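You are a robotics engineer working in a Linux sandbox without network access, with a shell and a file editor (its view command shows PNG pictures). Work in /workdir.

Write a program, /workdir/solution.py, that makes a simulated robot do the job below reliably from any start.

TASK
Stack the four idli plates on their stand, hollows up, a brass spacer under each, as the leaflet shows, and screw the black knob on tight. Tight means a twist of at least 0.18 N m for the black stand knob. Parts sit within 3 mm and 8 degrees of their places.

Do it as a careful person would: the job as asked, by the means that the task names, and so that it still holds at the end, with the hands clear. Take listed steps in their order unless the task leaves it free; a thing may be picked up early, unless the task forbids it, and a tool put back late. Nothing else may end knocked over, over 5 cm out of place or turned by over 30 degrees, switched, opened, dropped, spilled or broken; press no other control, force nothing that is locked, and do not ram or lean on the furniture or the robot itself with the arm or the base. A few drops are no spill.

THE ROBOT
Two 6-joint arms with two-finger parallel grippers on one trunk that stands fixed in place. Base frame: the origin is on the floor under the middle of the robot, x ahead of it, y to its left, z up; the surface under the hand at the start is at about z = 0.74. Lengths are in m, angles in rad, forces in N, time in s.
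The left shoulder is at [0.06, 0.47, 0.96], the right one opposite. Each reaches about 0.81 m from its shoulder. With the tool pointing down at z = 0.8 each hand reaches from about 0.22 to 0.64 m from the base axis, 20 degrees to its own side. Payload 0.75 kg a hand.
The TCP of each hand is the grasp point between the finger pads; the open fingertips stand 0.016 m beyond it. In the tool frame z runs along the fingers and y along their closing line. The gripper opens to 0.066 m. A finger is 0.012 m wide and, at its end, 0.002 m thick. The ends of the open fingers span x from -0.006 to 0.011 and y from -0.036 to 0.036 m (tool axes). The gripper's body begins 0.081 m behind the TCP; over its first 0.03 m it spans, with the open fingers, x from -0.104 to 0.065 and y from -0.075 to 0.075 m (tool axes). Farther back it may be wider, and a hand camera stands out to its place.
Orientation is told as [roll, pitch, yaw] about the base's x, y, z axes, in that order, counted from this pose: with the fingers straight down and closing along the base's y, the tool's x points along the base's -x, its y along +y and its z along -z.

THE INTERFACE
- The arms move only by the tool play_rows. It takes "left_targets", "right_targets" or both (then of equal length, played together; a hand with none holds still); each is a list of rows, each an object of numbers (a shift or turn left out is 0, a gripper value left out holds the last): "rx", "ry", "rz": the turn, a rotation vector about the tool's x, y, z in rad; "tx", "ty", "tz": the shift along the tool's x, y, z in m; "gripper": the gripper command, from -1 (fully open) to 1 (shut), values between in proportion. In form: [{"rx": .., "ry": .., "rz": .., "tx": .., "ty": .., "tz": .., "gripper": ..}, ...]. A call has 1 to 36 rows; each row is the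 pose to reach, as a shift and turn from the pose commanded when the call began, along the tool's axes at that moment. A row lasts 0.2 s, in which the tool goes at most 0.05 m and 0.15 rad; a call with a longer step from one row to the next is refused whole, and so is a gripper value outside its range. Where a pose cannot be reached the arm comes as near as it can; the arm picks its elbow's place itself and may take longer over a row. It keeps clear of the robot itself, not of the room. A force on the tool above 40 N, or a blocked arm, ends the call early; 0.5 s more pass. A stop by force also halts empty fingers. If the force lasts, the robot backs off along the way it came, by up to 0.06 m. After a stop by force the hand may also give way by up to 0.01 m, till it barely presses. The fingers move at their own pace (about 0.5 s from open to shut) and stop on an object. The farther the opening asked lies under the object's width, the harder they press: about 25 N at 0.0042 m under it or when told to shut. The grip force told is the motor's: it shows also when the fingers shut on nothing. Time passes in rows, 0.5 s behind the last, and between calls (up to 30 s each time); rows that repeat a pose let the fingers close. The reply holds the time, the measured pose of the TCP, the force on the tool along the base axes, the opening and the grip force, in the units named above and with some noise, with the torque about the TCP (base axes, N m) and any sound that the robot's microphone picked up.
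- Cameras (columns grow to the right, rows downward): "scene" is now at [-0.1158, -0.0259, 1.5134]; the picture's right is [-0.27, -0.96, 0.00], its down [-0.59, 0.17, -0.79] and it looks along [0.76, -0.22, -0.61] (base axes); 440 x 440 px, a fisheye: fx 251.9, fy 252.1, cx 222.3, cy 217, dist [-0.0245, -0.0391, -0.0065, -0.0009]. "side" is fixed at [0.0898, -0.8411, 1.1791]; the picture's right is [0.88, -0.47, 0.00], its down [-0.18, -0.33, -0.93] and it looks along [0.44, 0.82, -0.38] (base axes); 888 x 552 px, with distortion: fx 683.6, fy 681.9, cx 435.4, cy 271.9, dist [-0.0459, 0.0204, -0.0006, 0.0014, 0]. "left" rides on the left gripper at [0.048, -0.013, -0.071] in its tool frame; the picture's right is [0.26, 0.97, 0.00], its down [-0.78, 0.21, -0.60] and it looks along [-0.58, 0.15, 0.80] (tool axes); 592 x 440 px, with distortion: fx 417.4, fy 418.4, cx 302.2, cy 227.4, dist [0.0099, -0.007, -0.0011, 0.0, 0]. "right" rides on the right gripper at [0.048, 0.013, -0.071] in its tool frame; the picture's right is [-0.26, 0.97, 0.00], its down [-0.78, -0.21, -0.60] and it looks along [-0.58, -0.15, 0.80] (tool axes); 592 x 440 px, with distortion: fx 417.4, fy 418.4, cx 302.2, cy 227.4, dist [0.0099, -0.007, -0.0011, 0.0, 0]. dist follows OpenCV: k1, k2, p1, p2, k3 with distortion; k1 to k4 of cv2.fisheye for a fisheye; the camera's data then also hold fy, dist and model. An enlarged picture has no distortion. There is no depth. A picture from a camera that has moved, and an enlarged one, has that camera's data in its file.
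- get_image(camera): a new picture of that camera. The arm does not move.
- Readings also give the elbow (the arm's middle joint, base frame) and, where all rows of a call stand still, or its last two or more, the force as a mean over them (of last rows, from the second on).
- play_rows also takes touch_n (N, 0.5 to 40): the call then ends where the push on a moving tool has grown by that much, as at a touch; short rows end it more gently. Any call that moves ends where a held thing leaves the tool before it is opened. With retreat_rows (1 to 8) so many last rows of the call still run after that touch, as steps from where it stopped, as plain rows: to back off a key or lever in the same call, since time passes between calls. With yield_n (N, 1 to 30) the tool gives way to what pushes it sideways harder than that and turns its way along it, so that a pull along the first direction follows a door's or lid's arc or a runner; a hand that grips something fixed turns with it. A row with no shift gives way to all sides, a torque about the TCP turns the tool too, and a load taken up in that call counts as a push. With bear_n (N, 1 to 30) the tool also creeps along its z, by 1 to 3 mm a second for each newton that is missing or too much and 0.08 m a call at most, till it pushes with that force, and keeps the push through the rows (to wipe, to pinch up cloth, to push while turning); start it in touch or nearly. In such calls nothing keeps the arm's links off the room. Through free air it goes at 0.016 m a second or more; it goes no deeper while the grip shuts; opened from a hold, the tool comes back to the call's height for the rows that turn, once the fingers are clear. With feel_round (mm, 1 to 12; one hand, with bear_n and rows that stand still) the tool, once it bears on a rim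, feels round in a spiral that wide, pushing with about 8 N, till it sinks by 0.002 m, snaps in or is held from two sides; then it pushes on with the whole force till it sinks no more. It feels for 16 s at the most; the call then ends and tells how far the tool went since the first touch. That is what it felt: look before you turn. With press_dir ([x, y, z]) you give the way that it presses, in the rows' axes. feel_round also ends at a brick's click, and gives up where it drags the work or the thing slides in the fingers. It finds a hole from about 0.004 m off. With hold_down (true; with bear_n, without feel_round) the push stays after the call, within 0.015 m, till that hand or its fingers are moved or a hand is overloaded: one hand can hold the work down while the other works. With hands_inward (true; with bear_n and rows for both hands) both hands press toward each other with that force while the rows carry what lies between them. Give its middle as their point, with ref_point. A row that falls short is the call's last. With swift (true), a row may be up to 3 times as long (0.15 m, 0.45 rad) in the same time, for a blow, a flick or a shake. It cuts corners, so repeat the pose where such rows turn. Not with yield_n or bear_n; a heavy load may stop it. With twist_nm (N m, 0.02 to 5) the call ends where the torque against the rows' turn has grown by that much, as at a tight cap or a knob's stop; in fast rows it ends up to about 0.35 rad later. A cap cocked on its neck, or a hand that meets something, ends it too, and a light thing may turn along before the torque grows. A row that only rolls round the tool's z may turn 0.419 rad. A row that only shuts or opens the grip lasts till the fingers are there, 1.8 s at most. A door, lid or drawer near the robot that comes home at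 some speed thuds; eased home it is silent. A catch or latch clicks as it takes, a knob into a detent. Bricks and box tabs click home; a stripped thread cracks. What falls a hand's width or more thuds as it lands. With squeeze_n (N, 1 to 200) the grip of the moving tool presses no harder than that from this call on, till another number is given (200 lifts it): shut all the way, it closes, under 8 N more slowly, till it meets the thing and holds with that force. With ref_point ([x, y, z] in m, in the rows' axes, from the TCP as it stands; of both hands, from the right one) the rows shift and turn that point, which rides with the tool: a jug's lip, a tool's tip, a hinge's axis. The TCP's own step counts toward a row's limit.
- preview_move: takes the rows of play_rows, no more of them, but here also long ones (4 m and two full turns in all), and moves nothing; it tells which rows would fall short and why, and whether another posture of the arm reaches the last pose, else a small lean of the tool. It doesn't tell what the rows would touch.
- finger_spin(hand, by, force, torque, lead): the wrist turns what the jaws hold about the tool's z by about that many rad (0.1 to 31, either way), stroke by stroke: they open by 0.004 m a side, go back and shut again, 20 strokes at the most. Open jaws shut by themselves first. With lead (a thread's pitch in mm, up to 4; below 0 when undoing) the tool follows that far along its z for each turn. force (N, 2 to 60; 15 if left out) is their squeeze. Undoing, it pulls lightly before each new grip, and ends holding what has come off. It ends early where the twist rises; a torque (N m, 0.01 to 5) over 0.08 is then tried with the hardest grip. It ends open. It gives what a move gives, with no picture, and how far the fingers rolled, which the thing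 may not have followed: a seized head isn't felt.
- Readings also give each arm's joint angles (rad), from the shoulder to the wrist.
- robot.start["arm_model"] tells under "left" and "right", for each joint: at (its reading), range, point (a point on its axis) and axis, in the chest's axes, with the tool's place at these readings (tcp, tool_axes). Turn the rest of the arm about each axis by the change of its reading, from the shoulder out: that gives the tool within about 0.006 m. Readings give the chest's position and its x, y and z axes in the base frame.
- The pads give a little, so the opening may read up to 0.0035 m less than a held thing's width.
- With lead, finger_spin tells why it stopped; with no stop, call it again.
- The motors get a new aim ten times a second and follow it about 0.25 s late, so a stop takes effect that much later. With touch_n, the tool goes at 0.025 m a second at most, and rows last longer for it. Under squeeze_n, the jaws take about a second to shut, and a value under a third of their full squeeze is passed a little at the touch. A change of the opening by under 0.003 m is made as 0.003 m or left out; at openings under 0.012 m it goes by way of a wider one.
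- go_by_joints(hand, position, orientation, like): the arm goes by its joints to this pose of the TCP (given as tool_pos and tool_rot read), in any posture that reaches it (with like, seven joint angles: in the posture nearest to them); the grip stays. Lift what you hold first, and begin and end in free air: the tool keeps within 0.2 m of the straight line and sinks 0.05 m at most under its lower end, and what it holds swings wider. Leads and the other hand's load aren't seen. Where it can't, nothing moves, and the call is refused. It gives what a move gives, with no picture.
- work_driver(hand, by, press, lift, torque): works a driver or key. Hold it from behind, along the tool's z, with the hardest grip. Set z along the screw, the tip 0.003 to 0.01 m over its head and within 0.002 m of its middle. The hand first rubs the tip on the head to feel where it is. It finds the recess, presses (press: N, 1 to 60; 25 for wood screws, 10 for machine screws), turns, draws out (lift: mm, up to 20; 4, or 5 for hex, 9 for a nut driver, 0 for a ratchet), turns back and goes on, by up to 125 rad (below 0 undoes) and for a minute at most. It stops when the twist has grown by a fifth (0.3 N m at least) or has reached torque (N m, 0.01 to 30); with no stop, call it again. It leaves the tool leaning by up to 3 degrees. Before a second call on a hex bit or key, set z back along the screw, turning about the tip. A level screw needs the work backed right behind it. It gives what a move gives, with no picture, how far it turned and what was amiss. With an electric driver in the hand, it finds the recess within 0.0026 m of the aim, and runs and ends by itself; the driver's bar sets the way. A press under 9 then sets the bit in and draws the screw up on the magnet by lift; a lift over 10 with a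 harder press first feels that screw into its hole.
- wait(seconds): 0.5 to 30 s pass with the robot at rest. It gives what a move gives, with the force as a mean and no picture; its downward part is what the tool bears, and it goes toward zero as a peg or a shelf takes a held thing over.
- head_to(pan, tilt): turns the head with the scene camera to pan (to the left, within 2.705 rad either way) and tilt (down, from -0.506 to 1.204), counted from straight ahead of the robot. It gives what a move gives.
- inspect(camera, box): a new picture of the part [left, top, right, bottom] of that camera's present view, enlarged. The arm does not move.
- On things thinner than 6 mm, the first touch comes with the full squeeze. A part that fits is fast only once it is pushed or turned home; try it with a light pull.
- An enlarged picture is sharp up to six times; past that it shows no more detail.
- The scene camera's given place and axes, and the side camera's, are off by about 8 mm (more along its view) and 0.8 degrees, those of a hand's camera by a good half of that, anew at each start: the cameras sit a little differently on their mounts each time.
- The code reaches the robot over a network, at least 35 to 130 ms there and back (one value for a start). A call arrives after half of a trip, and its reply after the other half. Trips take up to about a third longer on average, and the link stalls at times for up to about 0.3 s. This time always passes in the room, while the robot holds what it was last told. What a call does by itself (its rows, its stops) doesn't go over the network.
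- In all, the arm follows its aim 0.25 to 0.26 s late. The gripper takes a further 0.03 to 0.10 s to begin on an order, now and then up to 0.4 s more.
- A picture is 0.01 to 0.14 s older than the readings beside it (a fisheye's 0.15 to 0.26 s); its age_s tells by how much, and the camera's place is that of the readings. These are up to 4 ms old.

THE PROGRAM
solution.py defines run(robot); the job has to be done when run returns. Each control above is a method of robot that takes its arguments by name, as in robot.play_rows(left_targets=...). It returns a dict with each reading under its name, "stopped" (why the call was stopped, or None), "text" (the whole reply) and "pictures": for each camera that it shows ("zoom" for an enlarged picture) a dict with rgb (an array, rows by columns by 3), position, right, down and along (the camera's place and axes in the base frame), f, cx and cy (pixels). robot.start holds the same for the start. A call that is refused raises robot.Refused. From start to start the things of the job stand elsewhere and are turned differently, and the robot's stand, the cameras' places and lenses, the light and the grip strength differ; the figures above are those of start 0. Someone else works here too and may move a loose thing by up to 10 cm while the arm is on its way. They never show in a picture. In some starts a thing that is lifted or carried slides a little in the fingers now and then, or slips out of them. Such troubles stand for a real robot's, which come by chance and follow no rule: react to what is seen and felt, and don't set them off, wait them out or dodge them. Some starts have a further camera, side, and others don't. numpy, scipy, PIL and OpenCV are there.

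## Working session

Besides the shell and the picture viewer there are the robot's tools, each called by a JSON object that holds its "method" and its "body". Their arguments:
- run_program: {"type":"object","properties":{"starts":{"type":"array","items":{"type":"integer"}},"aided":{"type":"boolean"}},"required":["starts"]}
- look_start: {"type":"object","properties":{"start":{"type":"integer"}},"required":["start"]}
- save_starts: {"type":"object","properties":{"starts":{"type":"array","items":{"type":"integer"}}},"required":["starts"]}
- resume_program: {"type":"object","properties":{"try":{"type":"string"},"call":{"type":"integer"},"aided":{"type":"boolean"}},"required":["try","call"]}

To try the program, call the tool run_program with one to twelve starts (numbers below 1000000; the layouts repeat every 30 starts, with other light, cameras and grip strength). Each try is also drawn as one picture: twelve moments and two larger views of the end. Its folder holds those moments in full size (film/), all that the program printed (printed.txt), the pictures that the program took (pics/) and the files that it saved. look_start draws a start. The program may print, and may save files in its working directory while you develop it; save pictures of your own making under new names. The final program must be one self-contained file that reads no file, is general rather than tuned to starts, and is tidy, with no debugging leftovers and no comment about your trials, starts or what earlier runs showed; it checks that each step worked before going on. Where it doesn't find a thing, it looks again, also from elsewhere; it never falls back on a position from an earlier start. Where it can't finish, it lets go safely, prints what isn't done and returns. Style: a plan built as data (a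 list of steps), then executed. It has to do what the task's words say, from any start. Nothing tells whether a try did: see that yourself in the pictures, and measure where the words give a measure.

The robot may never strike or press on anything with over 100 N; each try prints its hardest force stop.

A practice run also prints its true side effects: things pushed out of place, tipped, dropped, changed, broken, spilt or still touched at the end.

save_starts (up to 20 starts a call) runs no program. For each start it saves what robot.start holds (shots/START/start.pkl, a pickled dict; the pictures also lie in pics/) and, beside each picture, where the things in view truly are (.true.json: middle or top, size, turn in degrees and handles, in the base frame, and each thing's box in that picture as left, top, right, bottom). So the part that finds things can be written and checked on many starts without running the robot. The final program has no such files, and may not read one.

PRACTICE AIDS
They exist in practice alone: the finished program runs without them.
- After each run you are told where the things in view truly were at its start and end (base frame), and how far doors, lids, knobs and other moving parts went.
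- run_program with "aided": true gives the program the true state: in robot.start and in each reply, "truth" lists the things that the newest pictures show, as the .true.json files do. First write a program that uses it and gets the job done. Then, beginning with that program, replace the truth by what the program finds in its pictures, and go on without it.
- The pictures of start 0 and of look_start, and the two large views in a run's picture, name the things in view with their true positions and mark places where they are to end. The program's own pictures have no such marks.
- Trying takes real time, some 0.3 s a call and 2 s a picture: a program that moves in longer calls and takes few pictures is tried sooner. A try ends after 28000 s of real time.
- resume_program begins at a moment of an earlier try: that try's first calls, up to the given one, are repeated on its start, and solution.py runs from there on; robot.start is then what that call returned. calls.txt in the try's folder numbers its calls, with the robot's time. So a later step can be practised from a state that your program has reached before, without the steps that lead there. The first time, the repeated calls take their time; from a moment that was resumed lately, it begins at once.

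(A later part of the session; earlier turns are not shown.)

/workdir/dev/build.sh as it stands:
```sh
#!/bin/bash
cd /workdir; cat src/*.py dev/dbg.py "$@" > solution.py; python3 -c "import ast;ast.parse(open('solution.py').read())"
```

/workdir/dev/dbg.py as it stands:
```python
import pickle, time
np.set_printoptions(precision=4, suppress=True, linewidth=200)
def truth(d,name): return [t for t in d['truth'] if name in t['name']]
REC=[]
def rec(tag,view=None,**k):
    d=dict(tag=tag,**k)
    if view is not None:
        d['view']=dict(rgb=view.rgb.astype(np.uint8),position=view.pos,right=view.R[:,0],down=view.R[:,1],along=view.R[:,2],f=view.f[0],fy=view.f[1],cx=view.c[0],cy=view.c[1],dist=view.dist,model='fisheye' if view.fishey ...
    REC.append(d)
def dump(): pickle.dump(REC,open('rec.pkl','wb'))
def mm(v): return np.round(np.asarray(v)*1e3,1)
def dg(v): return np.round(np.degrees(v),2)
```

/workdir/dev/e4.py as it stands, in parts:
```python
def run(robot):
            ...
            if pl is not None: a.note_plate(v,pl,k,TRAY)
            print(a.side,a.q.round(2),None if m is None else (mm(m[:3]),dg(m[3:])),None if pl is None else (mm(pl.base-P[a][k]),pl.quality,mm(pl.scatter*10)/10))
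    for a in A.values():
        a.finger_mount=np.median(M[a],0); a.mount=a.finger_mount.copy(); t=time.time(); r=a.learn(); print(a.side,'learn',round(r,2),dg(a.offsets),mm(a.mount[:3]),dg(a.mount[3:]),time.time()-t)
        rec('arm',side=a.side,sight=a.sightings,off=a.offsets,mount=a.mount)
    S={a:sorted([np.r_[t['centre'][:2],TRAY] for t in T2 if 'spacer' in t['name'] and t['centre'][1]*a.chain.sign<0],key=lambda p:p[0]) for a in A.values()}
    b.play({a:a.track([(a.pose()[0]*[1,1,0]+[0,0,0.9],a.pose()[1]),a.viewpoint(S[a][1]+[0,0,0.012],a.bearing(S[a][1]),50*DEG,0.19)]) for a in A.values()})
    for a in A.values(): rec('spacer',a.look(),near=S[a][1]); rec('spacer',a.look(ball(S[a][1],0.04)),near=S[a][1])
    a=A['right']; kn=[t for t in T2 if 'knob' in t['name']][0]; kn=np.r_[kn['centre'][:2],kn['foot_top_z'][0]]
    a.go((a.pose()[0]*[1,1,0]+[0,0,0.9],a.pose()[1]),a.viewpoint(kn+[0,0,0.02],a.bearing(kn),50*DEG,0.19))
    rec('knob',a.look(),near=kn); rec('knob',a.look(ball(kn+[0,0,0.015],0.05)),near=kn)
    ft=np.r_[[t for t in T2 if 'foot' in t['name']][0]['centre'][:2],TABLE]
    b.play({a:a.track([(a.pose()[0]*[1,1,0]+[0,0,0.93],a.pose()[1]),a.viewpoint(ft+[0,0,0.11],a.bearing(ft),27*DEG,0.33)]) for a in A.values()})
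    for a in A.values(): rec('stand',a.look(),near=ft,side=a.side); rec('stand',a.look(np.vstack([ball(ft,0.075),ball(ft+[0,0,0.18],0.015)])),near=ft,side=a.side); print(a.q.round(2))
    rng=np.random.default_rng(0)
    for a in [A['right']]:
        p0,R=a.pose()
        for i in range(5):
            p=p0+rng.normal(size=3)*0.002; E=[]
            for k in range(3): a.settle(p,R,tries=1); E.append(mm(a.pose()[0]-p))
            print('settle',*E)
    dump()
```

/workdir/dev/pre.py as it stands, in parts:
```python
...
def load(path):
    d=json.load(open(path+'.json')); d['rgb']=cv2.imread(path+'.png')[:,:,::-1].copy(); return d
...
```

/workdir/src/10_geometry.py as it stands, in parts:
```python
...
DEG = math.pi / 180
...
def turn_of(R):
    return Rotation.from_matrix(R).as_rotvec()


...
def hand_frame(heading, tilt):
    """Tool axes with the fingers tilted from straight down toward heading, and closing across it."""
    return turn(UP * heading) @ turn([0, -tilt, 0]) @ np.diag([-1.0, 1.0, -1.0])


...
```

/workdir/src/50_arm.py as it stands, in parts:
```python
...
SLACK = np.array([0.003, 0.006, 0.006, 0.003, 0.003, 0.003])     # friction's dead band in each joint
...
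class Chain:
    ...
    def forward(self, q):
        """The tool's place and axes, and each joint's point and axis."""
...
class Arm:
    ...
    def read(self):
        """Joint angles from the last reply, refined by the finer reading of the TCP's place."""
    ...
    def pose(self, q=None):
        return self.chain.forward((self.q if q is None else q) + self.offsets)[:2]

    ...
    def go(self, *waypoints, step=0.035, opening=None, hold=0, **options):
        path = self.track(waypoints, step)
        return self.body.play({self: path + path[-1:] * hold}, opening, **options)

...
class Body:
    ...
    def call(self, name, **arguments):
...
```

```bash
cd /workdir; cat runs/007_start0/printed.txt | tail -25; head -30 runs/007_start0/calls.txt | cut -c1-200; python3 - <<'E'
import pickle
R=pickle.load(open('/workdir/runs/007_start0/rec.pkl','rb'))
for t in R[0]['T']: print(t)
E
cat dev/e2.py
```

```text
left [ 0.36  0.02  2.12 -0.01  1.06 -0.26] (array([-0.2,  5.3, -3. ]), array([ 0.19, -0.01,  0.22])) (array([-1.7, -0.5, -3.3]), 12, np.float64(0.02))
right [ 0.27 -0.08  2.23 -0.01  1.03 -0.27] (array([-2.1,  2. ,  1. ]), array([ 0.15, -0.62,  0.22])) (array([ -6.1, -11.8,  -1.9]), 12, np.float64(0.03))
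left [ 0.13  0.16  2.12  0.12  0.83 -1.23] (array([-0.3,  5.2, -3. ]), array([ 0.14, -0.  ,  0.18])) (array([-11.7,   0.8,  -7.4]), 11, np.float64(0.02))
right [ 0.02  0.07  2.24  0.12  0.79 -1.25] (array([-2.2,  2. ,  0.9]), array([ 0.11, -0.56,  0.22])) (array([-3.2, -5. , -3.5]), 11, np.float64(0.04))
left [ 0.56  0.14  2.14 -0.1   0.79  0.73] (array([-0.3,  5. , -3. ]), array([0.05, 0.04, 0.12])) (array([ 6.7, -6.6,  0.5]), 12, np.float64(0.02))
right [ 0.49  0.05  2.26 -0.1   0.75  0.76] (array([-2.2,  2.2,  1. ]), array([ 0.23, -0.55,  0.28])) (array([-6.9, -8.7, -1.5]), 12, np.float64(0.01))
left [ 0.22  0.38  1.91  0.18  0.49 -0.36] (array([-0.4,  5.1, -3.1]), array([0.07, 0.11, 0.13])) (array([ -6.3, -15. ,  -5.3]), 12, np.float64(0.03))
right [ 0.26  0.29  2.05  0.18  0.44 -0.36] (array([-2.3,  2. ,  0.9]), array([ 0.16, -0.51,  0.23])) (array([-6.5, -4.4, -9. ]), 12, np.float64(0.02))
left [ 0.28  0.7   1.17 -0.01  1.3  -0.26] (array([-0.4,  5.1, -3. ]), array([0.06, 0.07, 0.14])) (array([-2.3, -2. , -2.6]), 9, np.float64(0.03))
right [ 0.29  0.58  1.38 -0.    1.21 -0.27] (array([-2.3,  2. ,  0.9]), array([ 0.16, -0.51,  0.22])) (array([ -5.2, -10.2,  -2.4]), 12, np.float64(0.03))
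left learn 0.21 [-0.    0.09 -0.12  3.4  -0.33  2.01] [-0.4  5.  -3. ] [0.2  0.04 0.16] 0.05178523063659668
right learn 0.36 [-0.   -0.06  0.05  1.06 -1.97 -2.79] [-2.2  2.   1.2] [ 0.03 -0.43  0.2 ] 0.054200172424316406
[ 0.81 -0.08  2.09  0.1   0.68 -0.36]
[ 0.82 -0.05  2.06  0.11  0.72 -0.26]
settle [0.5 1.6 0.8] [-0.2 -0.3  1.3] [-1.1 -1.5 -0.7]
settle [ 1.8  1.3 -0.5] [-0.9 -0.3 -0.2] [-0.3  0.1  1. ]
settle [ 1.  -0.6 -0.2] [ 0.1  0.9 -0. ] [-0.5 -0.1 -1.3]
settle [ 1.4 -0.4  1.2] [-1.  -0.2  0.4] [-0.5  0.  -0.4]
settle [ 1.3 -0.9  0.5] [-0.5  1.1 -0.4] [-0.7  0.6 -0.6]
1 2.9 s play_rows
2 4.1 s head_to
3 4.2 s get_image
4 4.4 s inspect
5 4.5 s inspect
6 4.6 s inspect
7 4.7 s get_image
8 6.3 s play_rows
9 6.4 s get_image
10 6.8 s get_image
11 8.8 s play_rows
12 8.9 s get_image
13 9.2 s get_image
14 12.3 s play_rows
15 12.4 s get_image
16 12.7 s get_image
17 14.7 s play_rows
18 14.8 s get_image
19 15.1 s get_image
20 16.8 s play_rows
21 16.9 s get_image
22 17.2 s get_image
23 19.7 s play_rows
24 19.8 s get_image
25 20.0 s inspect
26 20.1 s get_image
27 20.2 s inspect
28 22.7 s play_rows
29 22.8 s get_image
30 22.9 s inspect
{'name': 'idli stand foot', 'centre': [0.461, 0.003, 0.83], 'size': [0.136, 0.136, 0.18], 'yaw': 43.0, 'tilt': 0, 'foot_top_z': [0.74, 0.92]}
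{'name': 'brass spacer', 'centre': [0.402, 0.192, 0.751], 'size': [0.018, 0.018, 0.015], 'yaw': -91.0, 'tilt': 0, 'foot_top_z': [0.744, 0.759]}
{'name': 'idli plate', 'centre': [0.443, 0.329, 0.755], 'size': [0.162, 0.162, 0.023], 'yaw': -91.0, 'tilt': 0, 'foot_top_z': [0.744, 0.767]}
{'name': 'brass spacer', 'centre': [0.389, -0.234, 0.751], 'size': [0.018, 0.018, 0.015], 'yaw': -92.0, 'tilt': 0, 'foot_top_z': [0.744, 0.759]}
{'name': 'idli plate', 'centre': [0.423, -0.373, 0.755], 'size': [0.162, 0.162, 0.023], 'yaw': -67.0, 'tilt': 0, 'foot_top_z': [0.744, 0.767]}
{'name': 'brass spacer', 'centre': [0.462, 0.192, 0.751], 'size': [0.018, 0.018, 0.015], 'yaw': -91.0, 'tilt': 0, 'foot_top_z': [0.744, 0.759]}
{'name': 'idli plate', 'centre': [0.636, 0.313, 0.755], 'size': [0.162, 0.162, 0.023], 'yaw': -178.0, 'tilt': 0, 'foot_top_z': [0.744, 0.767]}
{'name': 'brass spacer', 'centre': [0.436, -0.224, 0.751], 'size': [0.018, 0.018, 0.015], 'yaw': 87.0, 'tilt': 0, 'foot_top_z': [0.744, 0.759]}
{'name': 'idli plate', 'centre': [0.6, -0.308, 0.755], 'size': [0.162, 0.162, 0.023], 'yaw': -17.0, 'tilt': 0, 'foot_top_z': [0.744, 0.767]}
{'name': 'black stand knob', 'centre': [0.575, -0.446, 0.758], 'size': [0.032, 0.032, 0.029], 'yaw': 173.0, 'tilt': 0, 'foot_top_z': [0.744, 0.773]}
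{'name': 'green drying tray', 'centre': [0.528, 0.285, 0.746], 'size': [0.28, 0.36, 0.013], 'yaw': -91.0, 'tilt': 0, 'foot_top_z': [0.74, 0.753]}
{'name': 'orange drying tray', 'centre': [0.51, -0.334, 0.746], 'size': [0.28, 0.36, 0.013], 'yaw': -92.0, 'tilt': 0, 'foot_top_z': [0.74, 0.753]}
def run(robot):
    b=Bot(robot); D=math.radians
    foot=np.array([0.461,0.003,0.74]); pl=np.array([0.423,-0.373,0.755])
    def pic(h,box=None):
        if box is None: b.call('get_image',camera=h)
        else: b.call('inspect',camera=h,box=box)
    h='right'
    for hd,el,d in [(0.3,75,0.25),(0.3,53,0.25),(0.3,28,0.22),(1.0,55,0.2),(-0.4,55,0.2)]:
        p,R=view_pose(h,pl,hd,D(el),d); b.go(h,p,R); b.show(h); pic(h)
        if el in (75,28): pic(h,[148,100,444,320])
    kn=np.array([0.575,-0.446,0.758])
    p,R=view_pose(h,kn,0.05,D(30),0.16); b.go(h,p+[0,0,0.05],R); b.go(h,p,R); b.show(h); pic(h); pic(h,[222,160,382,280])
    b.go(h,p+[0,0,0.1],R)
    p,R=view_pose(h,foot+[0,0,0.1],D(80),D(20),0.3); b.go(h,p,R); b.show(h); pic(h)
    h='left'
    hd=heading(h,foot)
    p,R=view_pose(h,foot+[0,0,0.1],hd,D(20),0.3); b.go(h,p,R); b.show(h); pic(h); pic(h,[185,250,419,424]); pic(h,[252,40,352,114])
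    R=tilted(hd,D(40)); g=foot+[0,0,0.15]
    b.go(h,g-R[:,2]*0.08,R); pic(h)
    b.go(h,g-R[:,2]*0.004,R,step=0.015); b.show(h); pic(h); pic('right')
    b.go(h,g-R[:,2]*0.004,R,grip=1,hold=3); b.show(h); pic(h); pic('right')
    b.go(h,g+[0,0,0.025],R,step=0.01); b.show(h); pic('right')
    g2=g+[-0.06,-0.04,0]
    b.go(h,g2+[0,0,0.025],R,step=0.01); b.show(h)
    b.go(h,g2+[0,0,0.003],R,step=0.005); b.show(h); pic('right')
    b.go(h,g2+[0,0,0.003],R,grip=-1,hold=3); b.show(h)
    b.go(h,g2-R[:,2]*0.08,R); pic('right')
    b.save()
```

```bash
cd /workdir; python3 - <<'E'
s=open('dev/e4.py').read()
i=s.index("    rng=np.random.default_rng(0)")
s=s[:i]+'''    dump()
    a=A['right']
    a.go((a.pose()[0]*[1,1,0]+[0,0,0.98],a.pose()[1]),(np.array([0.36,-0.1,0.96]),hand_frame(0.9,25*DEG)))
    print('q',a.q.round(2))
    st={'c':a.q.copy()}
    def cmd(aims):
        p0,R0=a.chain.forward(st['c'])[:2]
        rows=[dict(zip(('tx','ty','tz','rx','ry','rz'),map(float,np.r_[R0.T@(p-p0),turn_of(R0.T@R)]))) for p,R in (a.chain.forward(c)[:2] for c in aims)]
        b.call('play_rows',right_targets=rows); st['c']=aims[-1].copy()
    c0=a.q.copy(); p0=a.pose()[0]
    def show(tag): print(tag,mm(st['c']-c0),mm(a.q-c0),mm(a.pose()[0]-p0))
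    for i in range(4):
        cmd([c0+3*SLACK]*2+[c0+1.5*SLACK,c0,c0]); show('A')
    b.call('wait',seconds=2); show('wait')
    for i in range(3):
        cmd([c0-3*SLACK]*2+[c0-1.5*SLACK,c0,c0]); show('A-')
    for i in range(4): cmd([st['c']+0.001]); show('B+')
    for i in range(10): cmd([st['c']-0.002]); show('B-')
    for i in range(10): cmd([st['c']+0.002]); show('B+')
    rng=np.random.default_rng(0)
    for i in range(6):
        c=c0+rng.normal(size=6)*0.003
        cmd([c+SLACK*(-1)**k*2.2*(1-k/14) for k in range(14)]+[c]); print('C',mm(a.q-c))
'''
open('dev/e5.py','w').write(s)
E
dev/build.sh dev/e5.py
```

```text
(no output)
```

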